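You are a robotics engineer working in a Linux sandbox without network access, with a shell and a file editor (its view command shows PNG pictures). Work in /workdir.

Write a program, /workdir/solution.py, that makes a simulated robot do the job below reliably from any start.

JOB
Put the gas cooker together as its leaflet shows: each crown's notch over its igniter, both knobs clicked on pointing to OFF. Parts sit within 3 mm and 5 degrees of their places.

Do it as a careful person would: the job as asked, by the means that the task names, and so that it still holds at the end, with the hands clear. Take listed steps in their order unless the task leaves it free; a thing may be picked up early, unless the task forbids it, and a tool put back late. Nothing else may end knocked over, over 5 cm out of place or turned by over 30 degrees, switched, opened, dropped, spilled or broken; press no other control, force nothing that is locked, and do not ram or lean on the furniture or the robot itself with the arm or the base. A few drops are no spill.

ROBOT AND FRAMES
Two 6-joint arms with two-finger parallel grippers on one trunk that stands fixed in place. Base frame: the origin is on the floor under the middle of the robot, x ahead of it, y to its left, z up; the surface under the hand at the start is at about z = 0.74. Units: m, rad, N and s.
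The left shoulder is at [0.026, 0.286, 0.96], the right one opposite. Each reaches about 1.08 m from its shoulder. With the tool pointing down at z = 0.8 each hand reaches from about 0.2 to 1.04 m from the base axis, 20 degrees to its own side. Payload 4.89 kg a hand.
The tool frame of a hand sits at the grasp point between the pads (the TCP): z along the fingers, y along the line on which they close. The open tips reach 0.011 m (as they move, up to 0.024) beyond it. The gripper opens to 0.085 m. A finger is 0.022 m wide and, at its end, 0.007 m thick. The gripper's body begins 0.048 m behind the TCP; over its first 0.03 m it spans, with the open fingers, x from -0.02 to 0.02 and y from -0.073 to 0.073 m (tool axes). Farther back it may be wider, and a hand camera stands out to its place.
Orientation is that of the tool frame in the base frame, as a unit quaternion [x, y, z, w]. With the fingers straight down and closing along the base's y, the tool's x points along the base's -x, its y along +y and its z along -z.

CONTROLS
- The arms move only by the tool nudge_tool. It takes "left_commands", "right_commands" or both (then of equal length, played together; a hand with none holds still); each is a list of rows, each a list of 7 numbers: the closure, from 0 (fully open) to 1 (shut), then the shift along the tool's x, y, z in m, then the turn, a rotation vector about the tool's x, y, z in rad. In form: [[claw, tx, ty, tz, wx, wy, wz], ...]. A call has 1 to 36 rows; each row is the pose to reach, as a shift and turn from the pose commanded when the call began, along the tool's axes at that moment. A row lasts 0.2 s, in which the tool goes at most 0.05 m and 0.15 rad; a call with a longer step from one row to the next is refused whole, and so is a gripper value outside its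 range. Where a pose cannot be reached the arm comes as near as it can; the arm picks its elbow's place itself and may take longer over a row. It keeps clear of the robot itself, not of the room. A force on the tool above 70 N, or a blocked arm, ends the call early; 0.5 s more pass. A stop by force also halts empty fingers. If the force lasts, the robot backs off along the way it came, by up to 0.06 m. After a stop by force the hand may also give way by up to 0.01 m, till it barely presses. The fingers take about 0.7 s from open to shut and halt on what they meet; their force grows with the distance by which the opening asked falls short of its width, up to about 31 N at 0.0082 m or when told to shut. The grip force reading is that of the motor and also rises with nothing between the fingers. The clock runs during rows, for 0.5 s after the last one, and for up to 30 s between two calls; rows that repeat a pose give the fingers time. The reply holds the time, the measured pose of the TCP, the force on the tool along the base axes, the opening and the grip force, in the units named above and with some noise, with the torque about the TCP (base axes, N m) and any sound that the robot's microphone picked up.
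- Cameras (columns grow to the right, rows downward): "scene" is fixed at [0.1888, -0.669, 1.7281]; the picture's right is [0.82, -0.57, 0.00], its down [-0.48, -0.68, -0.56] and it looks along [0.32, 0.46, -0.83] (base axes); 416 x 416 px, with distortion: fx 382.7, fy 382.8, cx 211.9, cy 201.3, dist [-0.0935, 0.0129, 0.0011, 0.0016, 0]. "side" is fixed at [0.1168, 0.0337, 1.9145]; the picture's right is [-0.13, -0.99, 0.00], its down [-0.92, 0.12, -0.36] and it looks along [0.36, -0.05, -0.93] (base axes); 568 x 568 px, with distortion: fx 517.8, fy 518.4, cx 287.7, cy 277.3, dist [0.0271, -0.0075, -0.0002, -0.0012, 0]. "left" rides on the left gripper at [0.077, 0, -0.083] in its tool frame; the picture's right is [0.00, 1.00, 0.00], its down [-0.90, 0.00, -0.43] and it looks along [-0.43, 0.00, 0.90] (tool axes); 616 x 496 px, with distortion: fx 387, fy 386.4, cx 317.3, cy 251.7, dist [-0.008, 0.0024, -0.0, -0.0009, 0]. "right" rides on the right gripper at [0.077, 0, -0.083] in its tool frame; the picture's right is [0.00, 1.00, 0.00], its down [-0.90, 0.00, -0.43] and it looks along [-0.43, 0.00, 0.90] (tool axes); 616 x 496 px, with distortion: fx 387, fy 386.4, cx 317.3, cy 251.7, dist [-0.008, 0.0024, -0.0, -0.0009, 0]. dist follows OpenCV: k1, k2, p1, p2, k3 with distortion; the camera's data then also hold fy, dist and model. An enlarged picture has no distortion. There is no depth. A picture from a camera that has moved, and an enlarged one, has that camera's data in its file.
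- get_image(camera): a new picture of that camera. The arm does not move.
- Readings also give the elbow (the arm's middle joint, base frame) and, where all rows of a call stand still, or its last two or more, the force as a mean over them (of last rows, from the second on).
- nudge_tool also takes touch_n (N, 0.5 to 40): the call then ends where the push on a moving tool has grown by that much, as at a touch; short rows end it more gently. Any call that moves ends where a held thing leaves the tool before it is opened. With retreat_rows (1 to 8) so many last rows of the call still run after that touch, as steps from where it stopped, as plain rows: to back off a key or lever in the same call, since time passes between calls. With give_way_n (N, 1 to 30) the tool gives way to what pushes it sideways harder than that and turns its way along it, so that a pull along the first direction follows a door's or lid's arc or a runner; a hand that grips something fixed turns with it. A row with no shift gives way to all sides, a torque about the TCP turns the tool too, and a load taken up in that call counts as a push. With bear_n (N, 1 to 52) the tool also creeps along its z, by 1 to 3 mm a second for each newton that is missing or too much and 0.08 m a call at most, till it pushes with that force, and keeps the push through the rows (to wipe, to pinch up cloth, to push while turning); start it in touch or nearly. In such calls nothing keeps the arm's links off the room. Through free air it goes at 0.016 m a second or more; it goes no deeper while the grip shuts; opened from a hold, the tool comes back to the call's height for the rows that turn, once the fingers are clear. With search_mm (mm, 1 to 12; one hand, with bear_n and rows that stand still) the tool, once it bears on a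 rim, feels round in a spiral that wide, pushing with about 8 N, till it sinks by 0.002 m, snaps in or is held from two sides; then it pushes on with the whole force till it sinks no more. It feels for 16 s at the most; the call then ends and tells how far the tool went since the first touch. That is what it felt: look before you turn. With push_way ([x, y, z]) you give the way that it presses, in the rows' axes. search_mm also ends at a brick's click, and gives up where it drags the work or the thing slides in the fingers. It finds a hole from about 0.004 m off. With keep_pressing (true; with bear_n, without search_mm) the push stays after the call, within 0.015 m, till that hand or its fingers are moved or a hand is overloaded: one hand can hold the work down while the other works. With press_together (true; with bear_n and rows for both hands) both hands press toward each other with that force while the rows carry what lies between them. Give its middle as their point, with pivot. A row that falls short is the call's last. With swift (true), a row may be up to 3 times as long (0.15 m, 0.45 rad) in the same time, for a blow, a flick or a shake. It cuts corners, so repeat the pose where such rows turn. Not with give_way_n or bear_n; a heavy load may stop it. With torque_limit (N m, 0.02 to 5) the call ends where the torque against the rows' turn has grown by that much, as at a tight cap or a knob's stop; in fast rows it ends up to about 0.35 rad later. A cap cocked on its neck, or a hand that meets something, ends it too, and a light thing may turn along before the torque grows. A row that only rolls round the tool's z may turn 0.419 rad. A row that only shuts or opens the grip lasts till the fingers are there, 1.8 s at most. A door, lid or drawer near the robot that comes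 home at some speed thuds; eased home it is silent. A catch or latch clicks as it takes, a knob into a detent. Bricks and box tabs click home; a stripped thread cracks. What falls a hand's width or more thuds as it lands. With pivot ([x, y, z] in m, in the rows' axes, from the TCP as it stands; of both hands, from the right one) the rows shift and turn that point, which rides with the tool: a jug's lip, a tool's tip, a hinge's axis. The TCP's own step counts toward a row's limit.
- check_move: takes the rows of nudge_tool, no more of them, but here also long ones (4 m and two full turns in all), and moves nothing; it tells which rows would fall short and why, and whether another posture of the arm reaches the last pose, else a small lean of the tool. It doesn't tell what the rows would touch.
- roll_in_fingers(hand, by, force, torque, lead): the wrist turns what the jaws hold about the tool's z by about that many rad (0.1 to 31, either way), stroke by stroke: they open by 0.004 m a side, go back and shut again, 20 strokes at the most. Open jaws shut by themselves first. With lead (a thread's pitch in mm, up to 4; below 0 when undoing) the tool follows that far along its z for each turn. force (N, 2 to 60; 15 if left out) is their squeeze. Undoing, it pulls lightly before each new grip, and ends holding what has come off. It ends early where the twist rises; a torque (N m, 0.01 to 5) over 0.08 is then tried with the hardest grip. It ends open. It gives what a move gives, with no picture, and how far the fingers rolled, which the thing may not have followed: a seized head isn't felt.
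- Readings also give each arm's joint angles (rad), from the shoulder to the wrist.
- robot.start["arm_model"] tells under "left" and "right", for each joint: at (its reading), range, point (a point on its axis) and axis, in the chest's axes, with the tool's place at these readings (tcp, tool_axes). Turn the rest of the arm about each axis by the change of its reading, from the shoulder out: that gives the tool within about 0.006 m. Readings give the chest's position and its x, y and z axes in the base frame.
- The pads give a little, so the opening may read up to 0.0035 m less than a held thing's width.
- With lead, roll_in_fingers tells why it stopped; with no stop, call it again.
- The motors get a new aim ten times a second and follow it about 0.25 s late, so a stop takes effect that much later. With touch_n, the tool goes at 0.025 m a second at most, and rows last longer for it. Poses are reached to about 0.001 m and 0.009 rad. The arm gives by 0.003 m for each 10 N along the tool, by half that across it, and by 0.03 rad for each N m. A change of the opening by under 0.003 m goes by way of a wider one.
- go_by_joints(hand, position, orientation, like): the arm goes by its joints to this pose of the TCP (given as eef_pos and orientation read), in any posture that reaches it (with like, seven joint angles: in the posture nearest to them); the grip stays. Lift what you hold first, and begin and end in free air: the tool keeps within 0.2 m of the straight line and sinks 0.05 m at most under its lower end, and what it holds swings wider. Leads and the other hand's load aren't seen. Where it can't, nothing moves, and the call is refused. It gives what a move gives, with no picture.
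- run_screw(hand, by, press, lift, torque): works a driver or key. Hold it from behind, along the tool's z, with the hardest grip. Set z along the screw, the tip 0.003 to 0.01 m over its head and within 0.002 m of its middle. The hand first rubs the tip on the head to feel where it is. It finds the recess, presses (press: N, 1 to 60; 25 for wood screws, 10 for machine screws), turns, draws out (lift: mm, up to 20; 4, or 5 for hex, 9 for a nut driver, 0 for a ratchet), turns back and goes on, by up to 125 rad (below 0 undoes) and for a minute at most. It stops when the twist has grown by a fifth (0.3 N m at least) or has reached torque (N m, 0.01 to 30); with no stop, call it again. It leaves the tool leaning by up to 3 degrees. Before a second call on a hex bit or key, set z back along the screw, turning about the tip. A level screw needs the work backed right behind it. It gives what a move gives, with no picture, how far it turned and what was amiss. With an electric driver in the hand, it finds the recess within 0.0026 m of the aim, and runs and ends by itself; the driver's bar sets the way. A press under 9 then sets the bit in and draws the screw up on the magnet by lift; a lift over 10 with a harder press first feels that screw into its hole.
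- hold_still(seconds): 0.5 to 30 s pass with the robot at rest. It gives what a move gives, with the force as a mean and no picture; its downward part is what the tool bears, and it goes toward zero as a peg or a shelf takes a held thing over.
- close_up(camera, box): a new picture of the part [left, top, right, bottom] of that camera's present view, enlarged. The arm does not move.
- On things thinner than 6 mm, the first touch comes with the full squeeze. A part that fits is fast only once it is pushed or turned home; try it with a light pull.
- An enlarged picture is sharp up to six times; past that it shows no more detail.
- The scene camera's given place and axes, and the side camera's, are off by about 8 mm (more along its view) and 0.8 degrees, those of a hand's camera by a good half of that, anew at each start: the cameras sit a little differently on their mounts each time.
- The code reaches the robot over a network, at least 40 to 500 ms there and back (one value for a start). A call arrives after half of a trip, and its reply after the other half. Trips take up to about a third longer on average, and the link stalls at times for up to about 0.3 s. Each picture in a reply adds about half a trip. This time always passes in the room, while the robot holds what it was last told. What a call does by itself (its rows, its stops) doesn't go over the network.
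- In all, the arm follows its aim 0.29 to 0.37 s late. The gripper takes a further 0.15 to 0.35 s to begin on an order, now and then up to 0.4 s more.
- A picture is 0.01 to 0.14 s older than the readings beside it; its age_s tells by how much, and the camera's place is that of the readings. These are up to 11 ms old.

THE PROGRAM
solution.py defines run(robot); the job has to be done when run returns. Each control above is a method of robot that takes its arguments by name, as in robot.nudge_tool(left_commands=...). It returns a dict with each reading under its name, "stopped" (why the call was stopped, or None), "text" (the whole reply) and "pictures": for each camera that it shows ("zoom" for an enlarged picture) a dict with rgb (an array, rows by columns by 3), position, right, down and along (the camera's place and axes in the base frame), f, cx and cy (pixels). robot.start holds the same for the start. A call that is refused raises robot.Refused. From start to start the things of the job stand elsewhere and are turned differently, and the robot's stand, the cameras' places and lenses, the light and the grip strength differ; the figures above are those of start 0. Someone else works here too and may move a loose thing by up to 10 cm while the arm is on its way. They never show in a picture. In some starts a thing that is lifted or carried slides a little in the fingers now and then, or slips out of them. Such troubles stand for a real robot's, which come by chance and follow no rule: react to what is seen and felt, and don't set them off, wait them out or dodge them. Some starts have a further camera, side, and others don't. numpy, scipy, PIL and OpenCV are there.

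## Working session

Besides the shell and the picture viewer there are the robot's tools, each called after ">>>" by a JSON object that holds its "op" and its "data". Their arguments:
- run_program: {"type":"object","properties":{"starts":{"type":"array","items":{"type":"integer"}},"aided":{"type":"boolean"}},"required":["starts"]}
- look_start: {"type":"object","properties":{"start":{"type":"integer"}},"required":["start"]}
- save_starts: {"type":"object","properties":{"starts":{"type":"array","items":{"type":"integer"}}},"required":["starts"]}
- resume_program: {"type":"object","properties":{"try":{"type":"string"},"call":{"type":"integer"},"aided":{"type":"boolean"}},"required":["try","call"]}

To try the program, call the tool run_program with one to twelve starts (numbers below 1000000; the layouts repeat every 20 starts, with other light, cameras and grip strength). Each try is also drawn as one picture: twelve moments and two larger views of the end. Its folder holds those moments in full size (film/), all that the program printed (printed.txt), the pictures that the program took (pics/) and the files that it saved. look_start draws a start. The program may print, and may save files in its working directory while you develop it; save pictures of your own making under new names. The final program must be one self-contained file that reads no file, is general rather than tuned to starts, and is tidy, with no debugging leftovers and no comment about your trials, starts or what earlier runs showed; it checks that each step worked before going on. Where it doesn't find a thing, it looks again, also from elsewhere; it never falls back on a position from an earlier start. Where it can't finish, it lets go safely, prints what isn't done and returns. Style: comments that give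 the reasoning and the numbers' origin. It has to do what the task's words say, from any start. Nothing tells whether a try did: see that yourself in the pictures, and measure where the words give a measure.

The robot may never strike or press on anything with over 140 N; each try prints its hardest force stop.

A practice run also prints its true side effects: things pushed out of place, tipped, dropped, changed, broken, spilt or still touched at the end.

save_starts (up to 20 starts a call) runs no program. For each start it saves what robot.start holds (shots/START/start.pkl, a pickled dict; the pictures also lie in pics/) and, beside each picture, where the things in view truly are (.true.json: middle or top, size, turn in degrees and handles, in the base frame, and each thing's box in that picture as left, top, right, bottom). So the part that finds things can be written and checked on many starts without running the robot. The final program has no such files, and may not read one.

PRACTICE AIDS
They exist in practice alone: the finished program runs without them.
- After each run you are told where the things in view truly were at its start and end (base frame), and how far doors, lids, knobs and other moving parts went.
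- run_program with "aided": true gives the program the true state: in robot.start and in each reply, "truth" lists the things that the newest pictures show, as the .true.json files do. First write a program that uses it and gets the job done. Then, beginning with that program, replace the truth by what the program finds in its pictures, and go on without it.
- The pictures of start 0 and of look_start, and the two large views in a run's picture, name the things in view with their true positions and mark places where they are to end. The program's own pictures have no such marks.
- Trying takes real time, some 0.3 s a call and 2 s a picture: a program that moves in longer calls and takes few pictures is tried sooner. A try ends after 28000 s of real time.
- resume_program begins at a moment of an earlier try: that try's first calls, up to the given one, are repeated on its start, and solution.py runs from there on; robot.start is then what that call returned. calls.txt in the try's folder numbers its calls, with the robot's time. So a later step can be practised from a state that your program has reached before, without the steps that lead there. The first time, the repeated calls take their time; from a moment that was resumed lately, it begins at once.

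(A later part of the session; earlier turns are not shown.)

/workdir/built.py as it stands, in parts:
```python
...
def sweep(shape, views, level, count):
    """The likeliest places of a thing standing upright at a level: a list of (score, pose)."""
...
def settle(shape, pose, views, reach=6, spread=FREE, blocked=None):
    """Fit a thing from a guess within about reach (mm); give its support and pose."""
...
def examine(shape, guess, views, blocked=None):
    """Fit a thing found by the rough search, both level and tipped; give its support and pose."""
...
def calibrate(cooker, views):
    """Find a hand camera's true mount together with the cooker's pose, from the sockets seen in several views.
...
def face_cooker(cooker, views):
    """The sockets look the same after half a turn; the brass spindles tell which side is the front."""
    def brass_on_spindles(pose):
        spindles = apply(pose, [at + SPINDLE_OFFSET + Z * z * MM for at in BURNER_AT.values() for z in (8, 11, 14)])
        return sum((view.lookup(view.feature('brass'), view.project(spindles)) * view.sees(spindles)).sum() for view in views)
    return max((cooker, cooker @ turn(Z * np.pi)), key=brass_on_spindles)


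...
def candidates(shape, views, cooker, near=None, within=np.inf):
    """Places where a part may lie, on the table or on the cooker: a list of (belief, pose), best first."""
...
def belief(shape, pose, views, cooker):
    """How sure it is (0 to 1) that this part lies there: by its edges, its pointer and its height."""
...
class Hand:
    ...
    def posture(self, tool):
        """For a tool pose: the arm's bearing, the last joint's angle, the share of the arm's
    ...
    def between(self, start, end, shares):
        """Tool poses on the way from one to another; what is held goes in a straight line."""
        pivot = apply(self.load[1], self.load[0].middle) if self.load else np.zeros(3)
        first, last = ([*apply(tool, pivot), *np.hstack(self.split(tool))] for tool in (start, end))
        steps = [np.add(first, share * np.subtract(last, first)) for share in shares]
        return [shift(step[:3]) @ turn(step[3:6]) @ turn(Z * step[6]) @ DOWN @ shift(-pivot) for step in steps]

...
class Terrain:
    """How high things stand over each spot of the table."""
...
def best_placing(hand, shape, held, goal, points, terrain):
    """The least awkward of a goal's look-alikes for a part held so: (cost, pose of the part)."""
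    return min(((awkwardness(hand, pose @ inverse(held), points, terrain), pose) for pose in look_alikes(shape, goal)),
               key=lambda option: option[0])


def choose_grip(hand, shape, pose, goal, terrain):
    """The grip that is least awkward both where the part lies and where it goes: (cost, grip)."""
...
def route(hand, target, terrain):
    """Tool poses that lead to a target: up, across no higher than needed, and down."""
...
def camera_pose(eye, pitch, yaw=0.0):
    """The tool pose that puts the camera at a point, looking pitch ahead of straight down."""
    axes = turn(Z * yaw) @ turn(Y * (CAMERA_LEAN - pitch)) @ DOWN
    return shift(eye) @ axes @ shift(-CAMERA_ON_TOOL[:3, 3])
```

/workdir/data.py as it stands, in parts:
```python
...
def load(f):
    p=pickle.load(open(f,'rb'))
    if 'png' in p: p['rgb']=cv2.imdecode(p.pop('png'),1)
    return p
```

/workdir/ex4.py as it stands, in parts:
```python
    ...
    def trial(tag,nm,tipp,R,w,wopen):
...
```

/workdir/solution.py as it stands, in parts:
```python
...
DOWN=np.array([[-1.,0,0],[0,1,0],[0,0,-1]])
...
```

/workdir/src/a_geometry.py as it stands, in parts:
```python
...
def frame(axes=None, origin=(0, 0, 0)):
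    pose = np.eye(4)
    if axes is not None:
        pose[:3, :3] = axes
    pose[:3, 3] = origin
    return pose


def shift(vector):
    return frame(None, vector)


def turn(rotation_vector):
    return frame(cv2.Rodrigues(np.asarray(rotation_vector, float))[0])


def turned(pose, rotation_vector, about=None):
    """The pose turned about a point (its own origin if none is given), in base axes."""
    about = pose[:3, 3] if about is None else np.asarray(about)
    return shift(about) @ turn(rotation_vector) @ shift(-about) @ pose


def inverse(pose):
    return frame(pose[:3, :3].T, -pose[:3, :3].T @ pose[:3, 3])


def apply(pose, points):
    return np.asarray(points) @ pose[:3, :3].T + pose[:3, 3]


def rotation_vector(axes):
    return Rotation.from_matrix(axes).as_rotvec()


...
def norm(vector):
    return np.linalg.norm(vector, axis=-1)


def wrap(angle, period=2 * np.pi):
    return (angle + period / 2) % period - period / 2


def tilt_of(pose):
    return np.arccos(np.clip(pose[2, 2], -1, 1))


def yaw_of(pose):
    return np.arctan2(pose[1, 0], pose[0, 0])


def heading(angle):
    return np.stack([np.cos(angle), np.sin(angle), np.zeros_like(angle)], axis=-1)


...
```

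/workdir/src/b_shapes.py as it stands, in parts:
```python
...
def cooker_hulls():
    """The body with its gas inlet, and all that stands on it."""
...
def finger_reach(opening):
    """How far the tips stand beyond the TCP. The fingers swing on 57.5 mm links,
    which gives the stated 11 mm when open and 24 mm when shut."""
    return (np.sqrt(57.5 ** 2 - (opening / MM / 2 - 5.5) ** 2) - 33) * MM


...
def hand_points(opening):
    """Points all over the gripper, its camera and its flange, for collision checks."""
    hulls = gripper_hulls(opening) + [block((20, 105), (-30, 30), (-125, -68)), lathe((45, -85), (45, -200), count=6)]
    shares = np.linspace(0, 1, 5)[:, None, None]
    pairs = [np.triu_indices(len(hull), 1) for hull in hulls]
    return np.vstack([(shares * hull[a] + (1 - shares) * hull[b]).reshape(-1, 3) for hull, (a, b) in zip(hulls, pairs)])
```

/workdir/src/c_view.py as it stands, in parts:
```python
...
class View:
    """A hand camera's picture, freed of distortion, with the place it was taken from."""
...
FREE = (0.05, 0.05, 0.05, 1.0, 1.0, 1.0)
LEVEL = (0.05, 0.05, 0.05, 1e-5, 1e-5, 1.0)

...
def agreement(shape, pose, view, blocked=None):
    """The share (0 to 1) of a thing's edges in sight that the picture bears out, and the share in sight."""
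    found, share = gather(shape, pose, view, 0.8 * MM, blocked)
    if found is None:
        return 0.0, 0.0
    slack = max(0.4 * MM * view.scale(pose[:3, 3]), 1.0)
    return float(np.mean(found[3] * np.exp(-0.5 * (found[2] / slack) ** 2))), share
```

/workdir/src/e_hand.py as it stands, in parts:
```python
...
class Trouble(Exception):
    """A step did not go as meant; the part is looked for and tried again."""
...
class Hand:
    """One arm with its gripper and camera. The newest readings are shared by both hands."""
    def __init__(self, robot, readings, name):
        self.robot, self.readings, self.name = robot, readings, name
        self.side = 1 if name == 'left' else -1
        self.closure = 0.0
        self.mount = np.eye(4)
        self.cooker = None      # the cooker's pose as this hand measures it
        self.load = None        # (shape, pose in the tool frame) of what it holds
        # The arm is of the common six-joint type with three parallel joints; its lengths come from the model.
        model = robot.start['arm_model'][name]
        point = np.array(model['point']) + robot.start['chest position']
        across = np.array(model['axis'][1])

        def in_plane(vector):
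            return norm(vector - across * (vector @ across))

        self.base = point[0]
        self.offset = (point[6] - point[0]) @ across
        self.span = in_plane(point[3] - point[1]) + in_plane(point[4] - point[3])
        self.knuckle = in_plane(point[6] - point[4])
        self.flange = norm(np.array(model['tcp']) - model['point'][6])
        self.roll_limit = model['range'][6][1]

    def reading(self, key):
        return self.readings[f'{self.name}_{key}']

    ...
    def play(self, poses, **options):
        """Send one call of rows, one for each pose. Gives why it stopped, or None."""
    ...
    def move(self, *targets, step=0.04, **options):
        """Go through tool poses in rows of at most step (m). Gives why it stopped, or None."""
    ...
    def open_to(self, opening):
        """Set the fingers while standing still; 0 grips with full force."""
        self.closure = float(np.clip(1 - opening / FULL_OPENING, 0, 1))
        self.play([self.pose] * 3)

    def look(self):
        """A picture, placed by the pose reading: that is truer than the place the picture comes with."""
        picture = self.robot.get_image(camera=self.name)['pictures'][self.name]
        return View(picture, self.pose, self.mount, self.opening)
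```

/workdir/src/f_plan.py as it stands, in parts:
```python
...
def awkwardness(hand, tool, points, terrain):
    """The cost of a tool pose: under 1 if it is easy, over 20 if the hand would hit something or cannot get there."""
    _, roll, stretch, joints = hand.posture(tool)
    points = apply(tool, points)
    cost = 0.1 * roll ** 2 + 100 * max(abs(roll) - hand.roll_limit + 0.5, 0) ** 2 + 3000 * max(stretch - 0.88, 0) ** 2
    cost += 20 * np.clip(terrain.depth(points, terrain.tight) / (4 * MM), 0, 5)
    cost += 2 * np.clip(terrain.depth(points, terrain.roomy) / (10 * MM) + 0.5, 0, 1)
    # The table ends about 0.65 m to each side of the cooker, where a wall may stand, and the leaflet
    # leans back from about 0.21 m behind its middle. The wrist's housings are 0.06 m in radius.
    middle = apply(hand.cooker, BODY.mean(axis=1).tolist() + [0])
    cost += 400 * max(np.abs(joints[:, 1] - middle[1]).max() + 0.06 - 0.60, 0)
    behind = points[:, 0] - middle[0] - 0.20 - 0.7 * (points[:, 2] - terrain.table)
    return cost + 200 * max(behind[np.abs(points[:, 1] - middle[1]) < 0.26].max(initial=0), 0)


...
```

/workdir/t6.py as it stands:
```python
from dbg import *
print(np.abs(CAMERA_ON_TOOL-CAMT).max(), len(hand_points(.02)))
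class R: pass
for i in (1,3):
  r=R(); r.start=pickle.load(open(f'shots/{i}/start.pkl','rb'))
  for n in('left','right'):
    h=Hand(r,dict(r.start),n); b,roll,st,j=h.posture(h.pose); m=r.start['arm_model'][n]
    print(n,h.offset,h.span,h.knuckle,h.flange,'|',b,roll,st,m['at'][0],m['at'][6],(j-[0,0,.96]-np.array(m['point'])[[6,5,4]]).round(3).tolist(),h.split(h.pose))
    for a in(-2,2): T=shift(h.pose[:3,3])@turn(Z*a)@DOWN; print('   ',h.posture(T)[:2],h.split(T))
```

```bash
cd /workdir; python3 - <<'E'
s=open('/workdir/src/e_hand.py').read()
s=s.replace('''        self.knuckle = in_plane(point[6] - point[4])
        self.flange = norm(np.array(model['tcp']) - model['point'][6])
''','''        self.knuckle = abs((point[6] - point[4]) @ model['axis'][5])
        self.flange = abs(np.subtract(model['tcp'], model['point'][5]) @ model['axis'][6])
''')
open('/workdir/src/e_hand.py','w').write(s)
E
python3 t6.py | sed -n '2p;5p' | cut -c1-260
cat > src/g_job.py <<'E'


# ---------------------------------------------------------------------------
# The job
# ---------------------------------------------------------------------------

def leaflet_steps():
    """The leaflet's steps in their order: (name, shape, place on the cooker).

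    A pan lies on the plate. A crown's ring (10 mm over its foot) lies on the 22 mm burner, with its
    notch toward the knobs, where the igniter stands. A cap's disc (8 mm over its foot) lies on the
    crown. A grid's legs stand on the plate inside the sockets. A knob sits on its spindle's collar.
    """
    steps = []
    for shapes, offset, yaw in ((PANS, (0, 0, 0), 0), (CROWNS, (0, 0, 12), np.pi), (CAPS, (0, 0, 28), 0),
                                (GRID, (0, 0, 0.7), 0), (KNOB, SPINDLE_OFFSET / MM + (0, 0, 2), 0)):
        for size, at in BURNER_AT.items():
            shape = shapes[size] if isinstance(shapes, dict) else shapes
            name = shape.name if isinstance(shapes, dict) else f'{shape.name} of the {size} burner'
            steps.append((name, shape, shift(at + np.multiply(offset, MM)) @ turn(Z * yaw)))
    return steps


def misfit(shape, pose, goal):
    """How far a part is from its place: sideways and upward (m), tilted and turned (rad)."""
    error = inverse(goal) @ pose
    middle = apply(error, shape.middle) - shape.middle
    return np.array([norm(middle[:2]), middle[2], tilt_of(error), wrap(yaw_of(error), shape.period) if shape.period else 0])


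# The job allows 3 mm and 5 degrees; the rest is kept for the error of measuring.
TOLERANCE = np.array([2.2 * MM, 2.0 * MM, 3.5 * DEG, 3.5 * DEG])
# How far over its seat a part first meets the cooker: a pan meets the burner, a crown the igniter,
# a cap the crown, a grid the sockets and a knob the spindle.
ENTRY = {'pan': 22 * MM, 'crown': 12 * MM, 'cap': 8 * MM, 'grid': 7 * MM, 'knob': 15 * MM}


class Job:
    def __init__(self, robot):
        self.robot = robot
        self.readings = dict(robot.start)
        self.hands = [Hand(robot, self.readings, name) for name in ('left', 'right')]
        self.cooker = None
        self.loose = {shape: [] for _, shape, _ in leaflet_steps()}     # shape: [(belief, pose)]
        self.fitted = []                                                # [(shape, place on the cooker)]
        self.surveys = 0

    # ----- getting about -----

    def terrain(self):
        if self.cooker is None:
            # Nothing of the job stands higher than this, the leaflet aside.
            return Terrain(TABLE + 0.12, [])
        things = [(shape, pose) for shape, found in self.loose.items() for sure, pose in found if sure > 0.5]
        things += [(shape, self.cooker @ place) for shape, place in self.fitted]
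        hulls = [apply(self.cooker, hull) for hull in cooker_hulls()]
        return Terrain(self.cooker[2, 3] - PLATE_HEIGHT, hulls + [apply(pose, hull) for shape, pose in things for hull in shape.hulls])

    def middle(self):
        """The middle of the work: the cooker's, or straight ahead while that is not known."""
        if self.cooker is None:
            return np.array([0.57, 0, TABLE + PLATE_HEIGHT])
        return apply(self.cooker, [*BODY.mean(axis=1), 0])

    def hand_for(self, point):
        return self.hands[int(point[1] < self.middle()[1])]

    def park(self, hand):
        rest = shift([0.36, self.middle()[1] + 0.37 * hand.side, TABLE + 0.31]) @ DOWN
        if norm(hand.pose[:3, 3] - rest[:3, 3]) > 0.02:
            hand.move(*route(hand, rest, self.terrain()), step=0.048)

    def travel(self, hand, target):
        """Take a hand to a pose through free air, with the other hand out of the way."""
        self.park(self.hands[hand is self.hands[0]])
        stopped = hand.move(*route(hand, target, self.terrain()), step=0.03 if hand.load else 0.048)
        if stopped:
            raise Trouble(f'the {hand.name} hand was stopped on its way: {stopped}')

    def view_from(self, hand, eye, pitch, yaw=0.0):
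        self.travel(hand, camera_pose(eye, pitch, yaw))
        return hand.look()

    def view_of(self, hand, point, back, inward=0.0, height=0.24):
        """A picture of a point from above, from the robot's side and never from far out, where a wall may be."""
        eye = point + [-back, -hand.side * inward, height]
        eye[0] = np.clip(eye[0], 0.22, self.middle()[0] + 0.2)
        eye[1] = np.clip(eye[1], self.middle()[1] - 0.4, self.middle()[1] + 0.4)
        # Aimed a little beyond the point, which then shows above the fingers.
        return self.view_from(hand, eye, np.arctan2(point[0] - eye[0], height) + 8 * DEG)

    # ----- finding the cooker and the parts -----

    def find_cooker(self):
        """Find the cooker, and measure it and each camera's mount. Gives the pictures taken."""
        views = {hand: [] for hand in self.hands}
        for rows in ((0.42, 0.58), (0.33, 0.5), (0.46, 0.66)):
            for hand in self.hands:
                views[hand] += [self.view_from(hand, (x, 0.12 * hand.side, TABLE + 0.40), 12 * DEG) for x in rows]
            score, guess = sweep(COOKER, sum(views.values(), []), TABLE + PLATE_HEIGHT, 1)[0]
            if score < 0.4:
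                continue
            self.cooker = guess
            if all(self.measure_cooker(hand, guess, views[hand]) for hand in self.hands[::-1]):
                self.cooker = face_cooker(self.hands[1].cooker, sum(views.values(), []))
                for hand in self.hands:
                    if hand.cooker[:3, 0] @ self.cooker[:3, 0] < 0:
                        hand.cooker = hand.cooker @ turn(Z * np.pi)
                return sum(views.values(), [])
            self.cooker = None
        raise Trouble('the cooker was not found')

    def measure_cooker(self, hand, guess, views):
        """Only turning the camera tells its mount's error from the cooker's place, so look from three sides."""
        for yaw, slant in ((0, 35), (75, 15), (-75, 15)):
            eye = guess[:3, 3] + 0.29 * (Z * np.cos(slant * DEG) - heading(yaw * DEG) * np.sin(slant * DEG))
            views.append(self.view_from(hand, eye, (slant + 6) * DEG, yaw * DEG))
        hand.mount, hand.cooker, miss = calibrate(guess, views)
        return miss is not None and miss < 0.6

    def survey(self, shapes, views=()):
        """Look over the whole table for these parts; each survey looks from other places than the last."""
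        middle, views = self.middle(), list(views)
        spots = ([(-0.15, 0.37), (0.04, 0.37), (0.04, 0.08)], [(-0.22, 0.1), (-0.22, 0.4), (-0.05, 0.28), (0.1, 0.4), (0.1, 0.12)],
                 [(-0.1, 0.05), (-0.28, 0.25), (-0.08, 0.42), (0.12, 0.28), (0.12, 0.0)])[self.surveys % 3]
        self.surveys += 1
        for hand in self.hands:
            views += [self.view_from(hand, (max(middle[0] + x, 0.25), middle[1] + y * hand.side, middle[2] + 0.32), 10 * DEG)
                      for x, y in spots]
        for shape in shapes:
            self.loose[shape] = self.unfitted(shape, candidates(shape, views, self.cooker))

    def unfitted(self, shape, found):
        """Those candidates that are worth a look and are not a part that is already fitted."""
        places = [apply(self.cooker @ place, shape.middle) for other, place in self.fitted if other.kind == shape.kind]
        return [(sure, pose) for sure, pose in found
                if sure > 0.3 and all(norm(apply(pose, shape.middle) - place) > shape.width / 4 for place in places)]

    def inspect(self, shape, point):
        """Look closely for a part near a point. Gives the hand, the part's pose and the pictures, or None."""
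        hand = self.hand_for(point)
        for _ in range(3):
            views = [self.view_of(hand, point, 0.02)]
            found = self.unfitted(shape, candidates(shape, views, hand.cooker, point, 0.17))
            if not found:
                return None
            pose = found[0][1]
            seen = apply(pose, shape.middle)
            views.append(self.view_of(hand, seen, 0.1, 0.06, 0.21))
            pose = examine(shape, frame(None, seen - shape.middle) @ turn(Z * yaw_of(pose)), views)[1]
            if belief(shape, pose, views, hand.cooker) > 0.55 and self.unfitted(shape, [(1, pose)]):
                return hand, pose, views
            if found[0][0] < 0.5 and norm(seen - point) < 0.03:
                return None
            point = seen
        return None

    def find(self, shape, goal):
        """Go through the likely places of a part, nearest first; when none is left, survey again."""
        for _ in range(4):
            while self.loose[shape]:
                self.loose[shape].sort(key=lambda option: -min(option[0], 0.55) + 0.1 * norm(option[1][:3, 3] - goal[:3, 3]))
                point = apply(self.loose[shape][0][1], shape.middle)
                found = self.inspect(shape, point)
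                self.loose[shape].pop(0)
                if found:
                    self.loose[shape] = [option for option in self.loose[shape]
                                         if norm(option[1][:3, 3] - found[1][:3, 3]) > shape.width / 2]
                    return found
            self.survey([shape])
        return None

    def expect(self, shape, pose):
        """Note that a part lies about here, to be looked at first."""
        self.loose[shape].insert(0, (1.0, pose))

    # ----- handling -----

    def pick(self, hand, shape, pose, views, goal):
        """Grip a part and lift it clear."""
        self.last = pose
        cost, grip = choose_grip(hand, shape, pose, goal, self.terrain())
        note('grip', shape.name, hand.name, cost, pose)
        hand.closure = 1 - grip.opening / FULL_OPENING
        self.expect(shape, pose)
        try:
            self.travel(hand, pose @ shift(Z * (shape.height + 0.02 - grip.tool[2, 3] + 0.024)) @ grip.tool)
        finally:
            self.loose[shape].pop(0)
        # It may have been moved meanwhile: a last look from just above.
        view = hand.look()
        match, closer = settle(shape, pose, views + [view], 3, NEAR if tilt_of(pose) > 0.1 * DEG or shape.kind != 'cap' else LEVEL)
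        note('closer', shape.name, match, agreement(shape, closer, view), closer)
        if agreement(shape, closer, view)[0] < 0.45:
            raise Trouble('it is no longer where it was seen')
        self.last = pose = closer
        target = pose @ grip.tool
        clear = shape.height + 3 * MM - apply(grip.tool, Z * finger_reach(grip.opening))[2]
        hand.move(target @ shift(-Z * clear), step=0.015)
        if hand.move(target, step=0.005, touch_n=6) and norm(hand.pose[:3, 3] - target[:3, 3]) > 3 * MM:
            raise Trouble('the fingers met something on the way down')
        hand.open_to(0)
        note('gripped', hand.opening, grip.width, (inverse(target) @ hand.pose)[:3, 3])
        if not max(grip.width - 4 * MM, 1.5 * MM) < hand.opening < grip.width + 4 * MM:
            raise Trouble('the fingers did not close on it as expected')
        # The pads have drawn the part to their middle and turned it to lie along them.
        slip = (inverse(hand.pose) @ target)[:3, 3] * [1, 0, 1]
        hand.load = shape, shift(slip) @ inverse(grip.tool)
        hand.move(shift(Z * 0.025) @ hand.pose, step=0.015)
        return grip

    def measure_in_hand(self, hand):
        """From one picture, measure how the part sits in the fingers and where the cooker lies under it."""
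        shape, held = hand.load
        view = hand.look()
        guess = view.tool @ held
        match, pose = settle(shape, guess, [view], 3, IN_HAND)
        if match < 0.7:
            # It may have slid or swung between the pads.
            pinch = apply(view.tool, Z * (finger_reach(hand.opening) - 5 * MM))
            guesses = [shift(view.tool[:3, :3] @ [x * MM, 0, z * MM]) @ turned(guess, view.tool[:3, 1] * swung * DEG, pinch)
                       for x, z, swung in ((0, 0, 0), (-7, 0, 0), (7, 0, 0), (0, 7, 0), (0, 0, -10), (0, 0, 10), (0, 0, -22), (0, 0, 22))]
            match, pose = max([(match + 0.03, pose)] + [settle(shape, other, [view], 6, IN_HAND) for other in guesses],
                              key=lambda trial: trial[0])
        note('in hand', shape.name, match, inverse(view.tool) @ pose, held, view=view, pose=pose, shape=shape)
        if match < 0.4:
            raise Trouble('it cannot be made out in the fingers')
        hand.load = shape, inverse(view.tool) @ pose
        return view

    def place(self, hand, grip, place):
        """Carry the held part to its place, line it up there and lower it onto its seat."""
        shape = hand.load[0]
        points = hand_points(grip.opening)
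        cost, goal = best_placing(hand, shape, hand.load[1], hand.cooker @ place, points, self.terrain())
        entry = ENTRY[shape.kind]
        hover = entry + (20 if shape.kind in ('pan', 'crown') else 12) * MM

        def over(height):
            return shift(Z * height) @ goal @ inverse(hand.load[1])

        self.travel(hand, over(hover))
        for _ in range(3):
            self.measure_in_hand(hand)
            hand.move(over(hover), over(entry + 3 * MM), step=0.01)
            if norm(hand.pose[:2, 3] - over(0)[:2, 3]) > 0.5 * MM:
                hand.move(over(entry + 3 * MM))
            note('entry', (hand.pose[:3, 3] - over(entry + 3 * MM)[:3, 3]))
            stopped = hand.move(over(-1.5 * MM), step=0.003, touch_n=7)
            short = hand.pose[2, 3] - over(0)[2, 3]
            note('lowered', stopped, short, hand.pose[:3, 3] - over(0)[:3, 3], hand.reading('wrist_force'))
            if shape.kind == 'knob' and short < 8 * MM:
                self.click_on(hand)
                return
            if short < 2 * MM:
                return
            hand.move(shift(Z * (hover - short)) @ hand.pose, step=0.01)
        raise Trouble('it would not go down onto its seat')

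    def click_on(self, hand):
        """Push a knob home."""
        for force in (15, 25, 35):
            hand.play([hand.pose] * 10, bear_n=force)
            note('push', force, self.readings['text'][-400:], hand.reading('wrist_force'), hand.pose[:3, 3])
            if 'click' in self.readings['text']:
                return

    def let_go(self, hand, opening):
        """Open the fingers, and draw them back along their length."""
        hand.load = None
        hand.open_to(opening)
        hand.move(hand.pose @ shift(-Z * 0.035), step=0.015)

    def check(self, hand, shape, place):
        """Look whether a part sits in its place. Gives that, and the pose in which it was seen."""
        goal = hand.cooker @ place
        views = []
        for back, inward in ((0.07, 0.0), (-0.02, 0.05)):
            views.append(self.view_of(hand, apply(goal, shape.middle), back, inward, 0.19))
            match, pose = settle(shape, goal, views, 3, NEAR)
            errors = np.abs(misfit(shape, pose, goal))
            note('check', shape.name, match, errors / [MM, MM, DEG, DEG], view=views[-1], pose=pose, shape=shape)
            if match > 0.55 and (errors < 0.7 * TOLERANCE).all():
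                break
        return match > 0.45 and (errors < TOLERANCE).all()

    def fit_part(self, name, shape, place):
        for _ in range(8):
            hand = None
            try:
                found = self.find(shape, self.cooker @ place)
                if found is None:
                    print(f'The {name} was not found.')
                    return False
                hand, pose, views = found
                grip = self.pick(hand, shape, pose, views, hand.cooker @ place)
                self.place(hand, grip, place)
                self.let_go(hand, grip.opening)
                self.last = hand.cooker @ place
                self.fitted.append((shape, place))
                if self.check(hand, shape, place):
                    return True
                self.fitted.pop()
                raise Trouble('it does not sit right')
            except Trouble as trouble:
                print(f'The {name}: {trouble}.')
                if hand is not None:
                    if isinstance(trouble, Dropped):
                        self.last = shift([*hand.pose[:2, 3], self.cooker[2, 3] - 0.03])
                    hand.load = None
                    hand.open_to(min(hand.opening + 0.012, FULL_OPENING))
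                    hand.move(hand.pose @ shift(-Z * 0.035), step=0.015)
                    self.expect(shape, self.last)
            finally:
                if hand is not None:
                    hand.closure = 0.0
        return False

    def run(self):
        steps = leaflet_steps()
        try:
            self.survey(self.loose, self.find_cooker())
            while steps and self.fit_part(*steps[0]):
                steps.pop(0)
        except Trouble as trouble:
            print(f'Stopped: {trouble}.')
        for hand in self.hands:
            self.park(hand)
        print('Not done: ' + ', '.join(name for name, _, _ in steps) + '.' if steps else 'The cooker is put together.')


def run(robot):
    Job(robot).run()
E
sed -i 's/^LEVEL = (0.05, 0.05, 0.05, 1e-5, 1e-5, 1.0)/&\nNEAR = (0.004, 0.004, 0.004, 0.1, 0.1, 0.2)\nIN_HAND = (0.006, 0.006, 0.006, 0.2, 0.2, 0.2)/' src/c_view.py
cat > devtail.py <<'E'


# ---- development only ----
import pickle as _pk, time as _tm
np.set_printoptions(precision=1, suppress=True, linewidth=200)
_D = {'n': 0, 'truth': None, 'job': None}
_NAMES = {'large drip pan': 'large drip pan', 'small drip pan': 'small drip pan', 'large crown': 'large burner crown', 'small crown': 'small burner crown',
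          'large cap': 'large cooker ring cap', 'small cap': 'small cooker ring cap', 'grid': 'square cooker grid', 'knob': 'gas knob'}


def _fmt(a):
    if isinstance(a, np.ndarray) and a.shape == (4, 4):
        return '<%s tilt %.1f yaw %.1f>' % (a[:3, 3] * 1000, tilt_of(a) / DEG, yaw_of(a) / DEG)
    if isinstance(a, np.ndarray) and a.shape == (3,) and np.abs(a).max() < 1.2:
        return str(a * 1000)
    if isinstance(a, (float, np.floating)):
        return '%.4g' % a
    if isinstance(a, tuple):
        return '(' + ' '.join(map(_fmt, a)) + ')'
    return str(a)


def note(*a, view=None, pose=None, shape=None):
    extra = ''
    if view is not None and getattr(view, 'truth', None):
        ts = [t for t in view.truth if t['name'] == _NAMES[shape.name]]
        if ts:
            m = apply(pose, shape.middle)
            t = min(ts, key=lambda t: norm(t['centre'] - m))
            extra = ' | vs truth %s tilt %.1f/%s yaw %.1f' % ((m - t['centre']) * 1000, tilt_of(pose) / DEG, t['tilt'],
                                                          wrap(yaw_of(pose) - (t['yaw'] + 90 * (shape.kind == 'knob')) * DEG, shape.period) / DEG if shape.period else 0)
    print('  [%d p%d]' % (_D.get('calls', 0), _D['n'] - 1), *map(_fmt, a), extra, flush=True)


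_look = Hand.look
def _dev_look(self):
    rep = self.robot.get_image(camera=self.name)
    _D['calls'] = _D.get('calls', 0) + 1
    p = rep['pictures'][self.name]
    v = View(p, self.pose, self.mount, self.opening)
    v.truth = rep.get('truth')
    _pk.dump({**{k: x for k, x in p.items() if k != 'rgb'}, 'png': cv2.imencode('.png', p['rgb'])[1], 'tool': self.pose, 'mount': self.mount, 'w': self.opening,
              'hand': self.name, 'cooker': self.cooker, 'truth': v.truth, 'load': self.load and (self.load[0].name, self.load[1])}, open('v%03d.pkl' % _D['n'], 'wb'))
    _D['n'] += 1
    return v
Hand.look = _dev_look
_play = Hand.play
def _dev_play(self, poses, **options):
    _D['calls'] = _D.get('calls', 0) + 1
    try:
        return _play(self, poses, **options)
    finally:
        r = self.readings
        other = {k: r.pop(k) for k in list(r) if not k.startswith(('left', 'right', 'chest')) and k not in ('pictures', 'truth', 'text', 't', 'stopped', 'arm_model')}
        r.update({k: v for k, v in other.items() if 0})
        if other or (r['stopped'] and 'as much as' not in r['stopped']):
            note('call', self.name, r['stopped'], other, self.pose, self.reading('wrist_force'))
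Hand.play = _dev_play
_fc = Job.find_cooker
def _dev_fc(self):
    out = _fc(self)
    for h in self.hands:
        note('cooker', h.name, h.cooker, h.mount[:3, 3])
    return out
Job.find_cooker = _dev_fc
_sv = Job.survey
def _dev_sv(self, shapes, views=()):
    _sv(self, shapes, views)
    note('survey', '; '.join(s.name + ' ' + ' '.join('%.2f@%d,%d' % (b, *(p[:2, 3] * 1000)) for b, p in self.loose[s]) for s in shapes))
Job.survey = _dev_sv
E
cat > mk.sh <<'E'
#!/bin/bash
cd /workdir; cat src/*.py devtail.py > solution.py; python3 -m py_compile solution.py && wc -l solution.py
E
chmod +x mk.sh; ./mk.sh; python3 -m pyflakes solution.py 2>/dev/null | head
```

```text
left -0.13398000000000002 0.8169503659892889 0.09999668999999997 0.24210977999999997 | 0.21006370983687803 -0.21006370983687797 0.6976131894572235 -0.21031 -0.21014 [[0.0, 0.0, 0.1], [0.0, 0.0, 0.0], [-0.001, 0.007, 0.0]] (array([0., 0., 0.]), np.float64(5.551
right 0.13400948999999998 0.8170778338274408 0.09996461999999996 0.24203739999999996 | 0.36690959382352906 -0.3669095938235291 0.7631119471277426 0.36687 0.36669 [[-0.0, 0.0, 0.1], [-0.0, 0.0, 0.0], [0.002, -0.006, 0.0]] (array([0., 0., 0.]), np.float64(-5.551
1319 solution.py
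```

>>> {"op": "run_program", "data": {"starts": [0], "aided": true}}

```text
start 0: the program ran to its end; ended at 220 s after 126 calls; force stops 0; side effects: none; picture: runs/008_start0/film.png
truly, at the start (base frame, m): cooker body middle [0.504, -0.07, 0.788], turned -90.0 degrees; large drip pan middle [0.413, -0.48, 0.756], turned -57.0 degrees; large burner crown middle [0.501, -0.349, 0.76], turned 137.0 degrees; large cooker ring cap middle [0.595, -0.349, 0.756], turned -21.0 degrees; square cooker grid middle [0.645, -0.504, 0.772], turned 78.0 degrees; small drip pan middle [0.382, 0.323, 0.756], turned -170.0 degrees; small burner crown middle [0.519, 0.18, 0.76], turned -26.0 degrees; small cooker ring cap middle [0.691, 0.207, 0.756], turned 80.0 degrees; square cooker grid middle [0.643, 0.394, 0.772], turned 156.0 degrees; gas knob middle [0.677, 0.039, 0.754], turned -94.0 degrees; gas knob middle [0.392, 0.201, 0.762], turned -20.0 degrees; parts board middle [0.528, 0.276, 0.744], turned -88.0 degrees; gas cooker leaflet middle [0.833, -0.062, 0.873], turned -87.0 degrees; parts board middle [0.503, -0.421, 0.744], turned -93.0 degrees
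truly, at the end (base frame, m): cooker body middle [0.504, -0.07, 0.788], turned -90.0 degrees; large drip pan middle [0.413, -0.48, 0.756], turned -57.0 degrees; large burner crown middle [0.501, -0.349, 0.76], turned 137.0 degrees; large cooker ring cap middle [0.595, -0.349, 0.756], turned -21.0 degrees; square cooker grid middle [0.645, -0.504, 0.772], turned 78.0 degrees; small drip pan middle [0.382, 0.323, 0.756], turned -170.0 degrees; small burner crown middle [0.519, 0.18, 0.76], turned -26.0 degrees; small cooker ring cap middle [0.691, 0.207, 0.756], turned 80.0 degrees; square cooker grid middle [0.643, 0.394, 0.772], turned 156.0 degrees; gas knob middle [0.677, 0.039, 0.754], turned -94.0 degrees; gas knob middle [0.392, 0.201, 0.762], turned -20.0 degrees; parts board middle [0.503, -0.421, 0.744], turned -93.0 degrees; parts board middle [0.528, 0.276, 0.744], turned -88.0 degrees
828 (0.6565 0.7659) <[ 412.8 -479.   747.5] tilt 0.7 yaw 0.0> 
  [46 p18] gripped 0 0.0035 [  6.7  21.5 -35.2] 
The large drip pan: the fingers did not close on it as expected.
  [52 p20] grip large drip pan right 0.787 <[ 412.9 -479.3  747.1] tilt 0.0 yaw 0.0> 
  [54 p21] closer large drip pan 0.786 (0.6911 0.7698) <[ 413.  -478.9  747.6] tilt 0.5 yaw -0.0> 
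  [57 p21] gripped 0.0002 0.0035 [  5.   19.8 -33.3] 
The large drip pan: the fingers did not close on it as expected.
  [63 p23] grip large drip pan right 0.7829 <[ 412.9 -479.3  747.1] tilt 0.0 yaw 0.0> 
  [65 p24] closer large drip pan 0.805 (0.6606 0.7607) <[ 412.9 -479.1  747.7] tilt 0.5 yaw -0.0> 
  [68 p24] gripped 0.0001 0.0035 [  5.7  20.1 -33. ] 
The large drip pan: the fingers did not close on it as expected.
  [74 p26] grip large drip pan right 0.7823 <[ 413.  -479.4  747.1] tilt 0.0 yaw 0.0> 
  [76 p27] closer large drip pan 0.8081 (0.5993 0.764) <[ 413.1 -479.3  747.5] tilt 0.8 yaw -0.0> 
  [79 p27] gripped 0.0001 0.0035 [  4.2  19.8 -32.3] 
The large drip pan: the fingers did not close on it as expected.
  [85 p29] grip large drip pan right 0.7637 <[ 412.9 -479.3  747.2] tilt 0.0 yaw 0.0> 
  [87 p30] closer large drip pan 0.8095 (0.6229 0.767) <[ 412.9 -479.1  747.7] tilt 0.7 yaw -0.0> 
  [90 p30] gripped 0.0001 0.0035 [  5.8  20.5 -33. ] 
The large drip pan: the fingers did not close on it as expected.
  [96 p32] grip large drip pan right 0.8163 <[ 412.8 -479.4  747. ] tilt 0.0 yaw 0.0> 
  [98 p33] closer large drip pan 0.8164 (0.6111 0.7675) <[ 412.8 -479.3  747.4] tilt 0.7 yaw -0.0> 
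  [101 p33] gripped 0 0.0035 [  4.8  20.6 -33.9] 
The large drip pan: the fingers did not close on it as expected.
  [107 p35] grip large drip pan right 0.8164 <[ 413.  -479.2  747. ] tilt 0.0 yaw 0.0> 
  [109 p36] closer large drip pan 0.8398 (0.6603 0.7675) <[ 413.  -479.1  747.4] tilt 0.5 yaw -0.0> 
  [112 p36] gripped 0 0.0035 [  5.4  19.3 -33. ] 
The large drip pan: the fingers did not close on it as expected.
  [118 p38] grip large drip pan right 0.8055 <[ 412.9 -479.3  747. ] tilt 0.0 yaw 0.0> 
  [120 p39] closer large drip pan 0.8038 (0.6264 0.7619) <[ 412.9 -479.1  747.6] tilt 0.7 yaw -0.0> 
  [123 p39] gripped 0 0.0035 [  7.6  22.3 -33.9] 
The large drip pan: the fingers did not close on it as expected.
Not done: large drip pan, small drip pan, large crown, small crown, large cap, small cap, grid of the large burner, grid of the small burner, knob of the large burner, knob of the small burner.
```

```bash
cd /workdir; head -12 runs/008_start0/printed.txt | cut -c1-600; sed -n 38,48p runs/008_start0/calls.txt
```

```text
  [24 p9] cooker left <[528.1 -70.1 802.1] tilt 0.0 yaw 0.0> [ 4.4  0.6 -2.2] 
  [24 p9] cooker right <[527.9 -70.1 801.1] tilt 0.0 yaw -0.1> [-1.   0.1 -6. ] 
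  [37 p15] survey large drip pan 0.95@412,-479 0.40@386,329; small drip pan 0.91@382,322; large crown 0.86@500,-348; small crown 0.82@519,179; large cap 0.80@594,-348 0.52@689,212 0.35@506,-337; small cap 0.83@690,207 0.44@591,-349 0.34@397,202; grid 0.86@643,-504 0.81@641,392; knob 0.85@392,200 0.80@676,39 
  [41 p17] grip large drip pan right 0.8098 <[ 412.9 -479.2  747. ] tilt 0.0 yaw 0.0> 
  [43 p18] closer large drip pan 0.828 (0.6565 0.7659) <[ 412.8 -479.   747.5] tilt 0.7 yaw 0.0> 
  [46 p18] gripped 0 0.0035 [  6.7  21.5 -35.2] 
The large drip pan: the fingers did not close on it as expected.
  [52 p20] grip large drip pan right 0.787 <[ 412.9 -479.3  747.1] tilt 0.0 yaw 0.0> 
  [54 p21] closer large drip pan 0.786 (0.6911 0.7698) <[ 413.  -478.9  747.6] tilt 0.5 yaw -0.0> 
  [57 p21] gripped 0.0002 0.0035 [  5.   19.8 -33.3] 
The large drip pan: the fingers did not close on it as expected.
  [63 p23] grip large drip pan right 0.7829 <[ 412.9 -479.3  747.1] tilt 0.0 yaw 0.0> 
38 95.3 s nudge_tool
39 95.5 s get_image
40 97.5 s nudge_tool
41 97.6 s get_image
42 100.5 s nudge_tool
43 100.7 s get_image
44 101.8 s nudge_tool
45 102.7 s nudge_tool
46 104.9 s nudge_tool
47 106.6 s nudge_tool
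48 108.3 s nudge_tool
```

View /workdir/runs/008_start0/film.png

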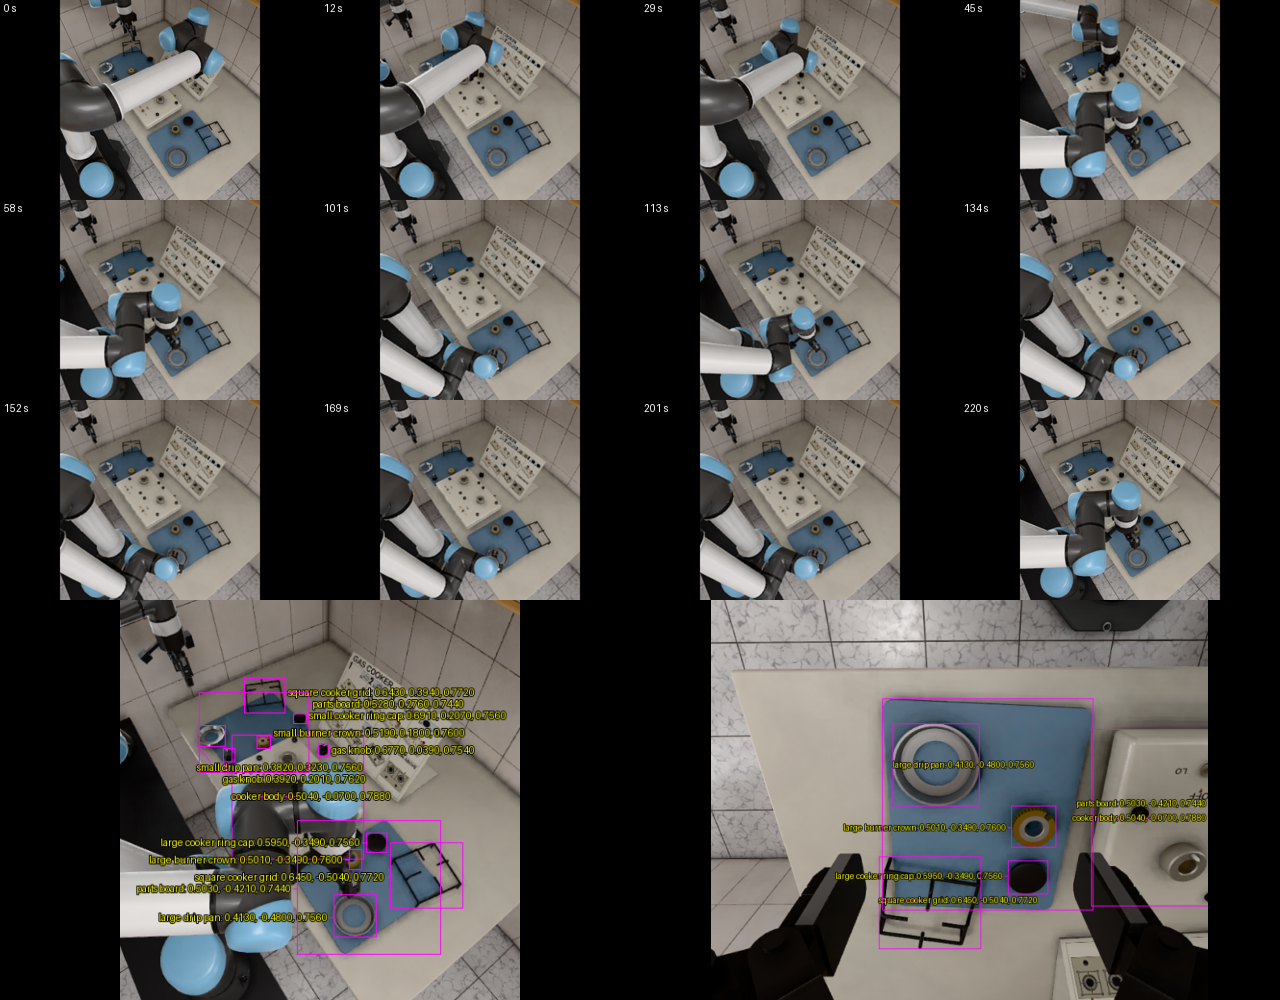

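```bash
cd /workdir; cat src/*.py > solution.py; cat >> solution.py <<'E'
def run(robot):
    j=Job(robot); h=j.hands[1]
    h.move(shift((.45,-.4,.95))@DOWN)
    back=inverse(h.pose)
    k=0
    for y in(-.5,-.3):
     for x in (.44,.40,.36,.32,.28):
      for lean,yaw in((0,0),(0,150),(-21,0),(-21,90),(-21,180),(21,0)):
        T=shift((x,y,.78))@turn(Y*lean*DEG)@turn(Z*yaw*DEG)@DOWN
        rows=[[0.,*map(float,(back@p)[:3,3]),*map(float,rotation_vector((back@p)[:3,:3]))] for p in h.between(h.pose,T,[.33,.66,1])]
        r=robot.check_move(right_commands=rows)
        if k==0: print(r)
        k+=1
        b,roll,st,jn=h.posture(T)
        if st<.36: print(x,y,lean,yaw,'st %.2f roll %.1f wd %.2f'%(st,roll,norm((jn[0]-h.base)[:2])),r['text'][:170].replace('\n',' '))
E
```

```text
(no output)
```

>>> {"op": "run_program", "data": {"starts": [0], "aided": true}}

```text
start 0: the program ran to its end; ended at 10 s after 61 calls; force stops 0; side effects: none; picture: runs/009_start0/film.png
truly, at the start (base frame, m): cooker body middle [0.504, -0.07, 0.788], turned -90.0 degrees; large drip pan middle [0.413, -0.48, 0.756], turned -57.0 degrees; large burner crown middle [0.501, -0.349, 0.76], turned 137.0 degrees; large cooker ring cap middle [0.595, -0.349, 0.756], turned -21.0 degrees; square cooker grid middle [0.645, -0.504, 0.772], turned 78.0 degrees; small drip pan middle [0.382, 0.323, 0.756], turned -170.0 degrees; small burner crown middle [0.519, 0.18, 0.76], turned -26.0 degrees; small cooker ring cap middle [0.691, 0.207, 0.756], turned 80.0 degrees; square cooker grid middle [0.643, 0.394, 0.772], turned 156.0 degrees; gas knob middle [0.677, 0.039, 0.754], turned -94.0 degrees; gas knob middle [0.392, 0.201, 0.762], turned -20.0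 degrees; parts board middle [0.528, 0.276, 0.744], turned -88.0 degrees; gas cooker leaflet middle [0.833, -0.062, 0.873], turned -87.0 degrees; parts board middle [0.503, -0.421, 0.744], turned -93.0 degrees
truly, at the end (base frame, m): cooker body middle [0.504, -0.07, 0.788], turned -90.0 degrees; large drip pan middle [0.413, -0.48, 0.756], turned -57.0 degrees; large burner crown middle [0.501, -0.349, 0.76], turned 137.0 degrees; large cooker ring cap middle [0.595, -0.349, 0.756], turned -21.0 degrees; square cooker grid middle [0.645, -0.504, 0.772], turned 78.0 degrees; small drip pan middle [0.382, 0.323, 0.756], turned -170.0 degrees; small burner crown middle [0.519, 0.18, 0.76], turned -26.0 degrees; small cooker ring cap middle [0.691, 0.207, 0.756], turned 80.0 degrees; square cooker grid middle [0.643, 0.394, 0.772], turned 156.0 degrees; gas knob middle [0.677, 0.039, 0.754], turned -94.0 degrees; gas knob middle [0.392, 0.201, 0.762], turned -20.0 degrees; parts board middle [0.503, -0.421, 0.744], turned -93.0 degrees; parts board middle [0.528, 0.276, 0.744], turned -88.0 degrees; gas cooker leaflet middle [0.833, -0.062, 0.873], turned -87.0 degrees
t hand would fall short: row 3 (row 3: the arm would meet the robot's body; short by 0.046 m and 0.087 rad; no clear posture reaches the last pose from here; it does 
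0.36 -0.3 -21 90 st 0.14 roll 1.6 wd 0.24 right hand would fall short: row 3 (row 3: the arm would meet the robot's body; short by 0.045 m and 0.332 rad; another posture of the arm reaches the last pose)
0.36 -0.3 -21 180 st 0.14 roll -3.1 wd 0.24 right hand would fall short: row 3 (row 3: the arm would meet the robot's body; short by 0.015 m and 1.065 rad; another posture of the arm reaches the last pose)
0.32 -0.3 0 0 st 0.20 roll 0.1 wd 0.29 every row is in reach
0.32 -0.3 0 150 st 0.20 roll 2.7 wd 0.29 every row is in reach
0.32 -0.3 -21 0 st 0.09 roll 0.1 wd 0.21 right hand would fall short: row 3 (row 3: the arm would meet the robot's body; short by 0.076 m and 0.122 rad; another posture of the arm reaches the last pose)
0.32 -0.3 -21 90 st 0.09 roll 1.6 wd 0.21 right hand would fall short: row 3 (row 3: the arm would meet the robot's body; short by 0.076 m and 0.524 rad; another posture of the arm reaches the last pose)
0.32 -0.3 -21 180 st 0.09 roll -3.1 wd 0.21 right hand would fall short: row 3 (row 3: the arm would meet the robot's body; short by 0.076 m and 1.012 rad; another posture of the arm reaches the last pose)
0.32 -0.3 21 0 st 0.32 roll 0.0 wd 0.37 every row is in reach
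0.28 -0.3 0 0 st 0.16 roll 0.1 wd 0.25 right hand would fall short: row 3 (row 3: the arm would meet the robot's body; short by 0.032 m and 0.0 rad; no clear posture reaches the last pose from here; it does wi
0.28 -0.3 0 150 st 0.16 roll 2.7 wd 0.25 right hand would fall short: row 3 (row 3: the arm would meet the robot's body; short by 0.031 m and 0.297 rad; no clear posture reaches the last pose from here; it does 
0.28 -0.3 -21 0 st 0.03 roll 0.1 wd 0.18 right hand would fall short: row 2, 3 (row 2: the arm would meet the robot's body; short by 0.016 m and 0.017 rad; no clear posture reaches the last pose from here; it do
0.28 -0.3 -21 90 st 0.03 roll 1.7 wd 0.18 right hand would fall short: row 2, 3 (row 2: the arm would meet the robot's body; short by 0.016 m and 0.105 rad; no clear posture reaches the last pose from here; it do
0.28 -0.3 -21 180 st 0.03 roll -3.0 wd 0.18 right hand would fall short: row 2, 3 (row 2: the arm would meet the robot's body; short by 0.016 m and 0.192 rad; no clear posture reaches the last pose from here; it do
0.28 -0.3 21 0 st 0.27 roll 0.0 wd 0.33 every row is in reach
```

```bash
cd /workdir; head -1 runs/009_start0/printed.txt | cut -c1-400; tail -n +2 runs/009_start0/printed.txt | sed 's/right hand would fall short: //; s/the arm would meet the robot.s body/BODY/; s/every row is in reach/ok/' | cut -c1-85 | grep -v " 90 st\| 150 st"
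```

```text
{'stopped': None, 'text': 'every row is in reach', 'every row is in reach': '', 'truth': [{'name': 'cooker body', 'centre': [0.504, -0.07, 0.788], 'size': [0.376, 0.272, 0.096], 'yaw': -90.0, 'tilt': 0, 'foot_top_z': [0.74, 0.836]}, {'name': 'large drip pan', 'centre': [0.413, -0.48, 0.756], 'size': [0.108, 0.108, 0.016], 'yaw': -57.0, 'tilt': 0, 'foot_top_z': [0.748, 0.764]}, {'name': 'large burn
0.44 -0.5 0 0 st 0.33 roll 0.6 wd 0.39 ok
0.44 -0.5 -21 0 st 0.22 roll 0.7 wd 0.30 ok
0.44 -0.5 -21 180 st 0.22 roll -2.5 wd 0.30 ok
0.4 -0.5 0 0 st 0.28 roll 0.6 wd 0.35 ok
0.4 -0.5 -21 0 st 0.16 roll 0.8 wd 0.27 row 3 (row 3: BODY; short by 0.02 m and 0.035
0.4 -0.5 -21 180 st 0.16 roll -2.3 wd 0.27 row 3 (row 3: BODY; short by 0.02 m and 0.
0.36 -0.5 0 0 st 0.23 roll 0.7 wd 0.31 ok
0.36 -0.5 -21 0 st 0.11 roll 1.0 wd 0.23 row 3 (row 3: BODY; short by 0.054 m and 0.1
0.36 -0.5 -21 180 st 0.11 roll -2.2 wd 0.23 row 3 (row 3: BODY; short by 0.053 m and 
0.36 -0.5 21 0 st 0.35 roll 0.5 wd 0.40 ok
0.32 -0.5 0 0 st 0.18 roll 0.8 wd 0.27 ok
0.32 -0.5 -21 0 st 0.06 roll 1.2 wd 0.19 row 3 (row 3: BODY; short by 0.084 m and 0.1
0.32 -0.5 -21 180 st 0.06 roll -2.0 wd 0.19 row 3 (row 3: BODY; short by 0.082 m and 
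0.32 -0.5 21 0 st 0.30 roll 0.6 wd 0.36 ok
0.28 -0.5 0 0 st 0.14 roll 1.0 wd 0.23 row 3 (row 3: BODY; short by 0.049 m and 0.0 r
0.28 -0.5 -21 0 st 0.06 roll 1.6 wd 0.16 row 2, 3 (row 2: BODY; short by 0.022 m and 
0.28 -0.5 -21 180 st 0.06 roll -1.6 wd 0.16 row 2, 3 (row 2: BODY; short by 0.02 m an
0.28 -0.5 21 0 st 0.25 roll 0.7 wd 0.32 ok
0.44 -0.3 0 0 st 0.35 roll 0.0 wd 0.40 ok
0.44 -0.3 -21 0 st 0.24 roll 0.0 wd 0.32 ok
0.44 -0.3 -21 180 st 0.24 roll -3.1 wd 0.32 row 3 (row 3: joint 6 at its end (1 is at
0.4 -0.3 0 0 st 0.30 roll 0.0 wd 0.36 ok
0.4 -0.3 -21 0 st 0.19 roll 0.1 wd 0.28 ok
0.4 -0.3 -21 180 st 0.19 roll -3.1 wd 0.28 ok
0.36 -0.3 0 0 st 0.25 roll 0.0 wd 0.32 ok
0.36 -0.3 -21 0 st 0.14 roll 0.1 wd 0.24 row 3 (row 3: BODY; short by 0.046 m and 0.0
0.36 -0.3 -21 180 st 0.14 roll -3.1 wd 0.24 row 3 (row 3: BODY; short by 0.015 m and 
0.32 -0.3 0 0 st 0.20 roll 0.1 wd 0.29 ok
0.32 -0.3 -21 0 st 0.09 roll 0.1 wd 0.21 row 3 (row 3: BODY; short by 0.076 m and 0.1
0.32 -0.3 -21 180 st 0.09 roll -3.1 wd 0.21 row 3 (row 3: BODY; short by 0.076 m and 
0.32 -0.3 21 0 st 0.32 roll 0.0 wd 0.37 ok
0.28 -0.3 0 0 st 0.16 roll 0.1 wd 0.25 row 3 (row 3: BODY; short by 0.032 m and 0.0 r
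0.28 -0.3 -21 0 st 0.03 roll 0.1 wd 0.18 row 2, 3 (row 2: BODY; short by 0.016 m and 
0.28 -0.3 -21 180 st 0.03 roll -3.0 wd 0.18 row 2, 3 (row 2: BODY; short by 0.016 m a
0.28 -0.3 21 0 st 0.27 roll 0.0 wd 0.33 ok
```

```bash
cd /workdir; python3 - <<'E'
s=open('/workdir/src/f_plan.py').read()
s=s.replace('''    cost = 0.1 * roll ** 2 + 100 * max(abs(roll) - hand.roll_limit + 0.5, 0) ** 2 + 3000 * max(stretch - 0.88, 0) ** 2
''','''    cost = 0.1 * roll ** 2 + 100 * max(abs(roll) - hand.roll_limit + 0.5, 0) ** 2
    # Folded to under 0.18 of its stretch, the arm meets its own shoulder.
    cost += 4000 * max(0.26 - stretch, stretch - 0.9, 0) ** 2
''')
open('/workdir/src/f_plan.py','w').write(s)
s=open('/workdir/src/g_job.py').read()
s=s.replace('''        if hand.move(target, step=0.005, touch_n=6) and norm(hand.pose[:3, 3] - target[:3, 3]) > 3 * MM:
            raise Trouble('the fingers met something on the way down')''','''        hand.move(target, step=0.005, touch_n=6)
        if norm(hand.pose[:3, 3] - target[:3, 3]) > 3 * MM:
            raise Trouble('the fingers did not get down to it')''')
open('/workdir/src/g_job.py','w').write(s)
E
./mk.sh
```

```text
1322 solution.py
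```

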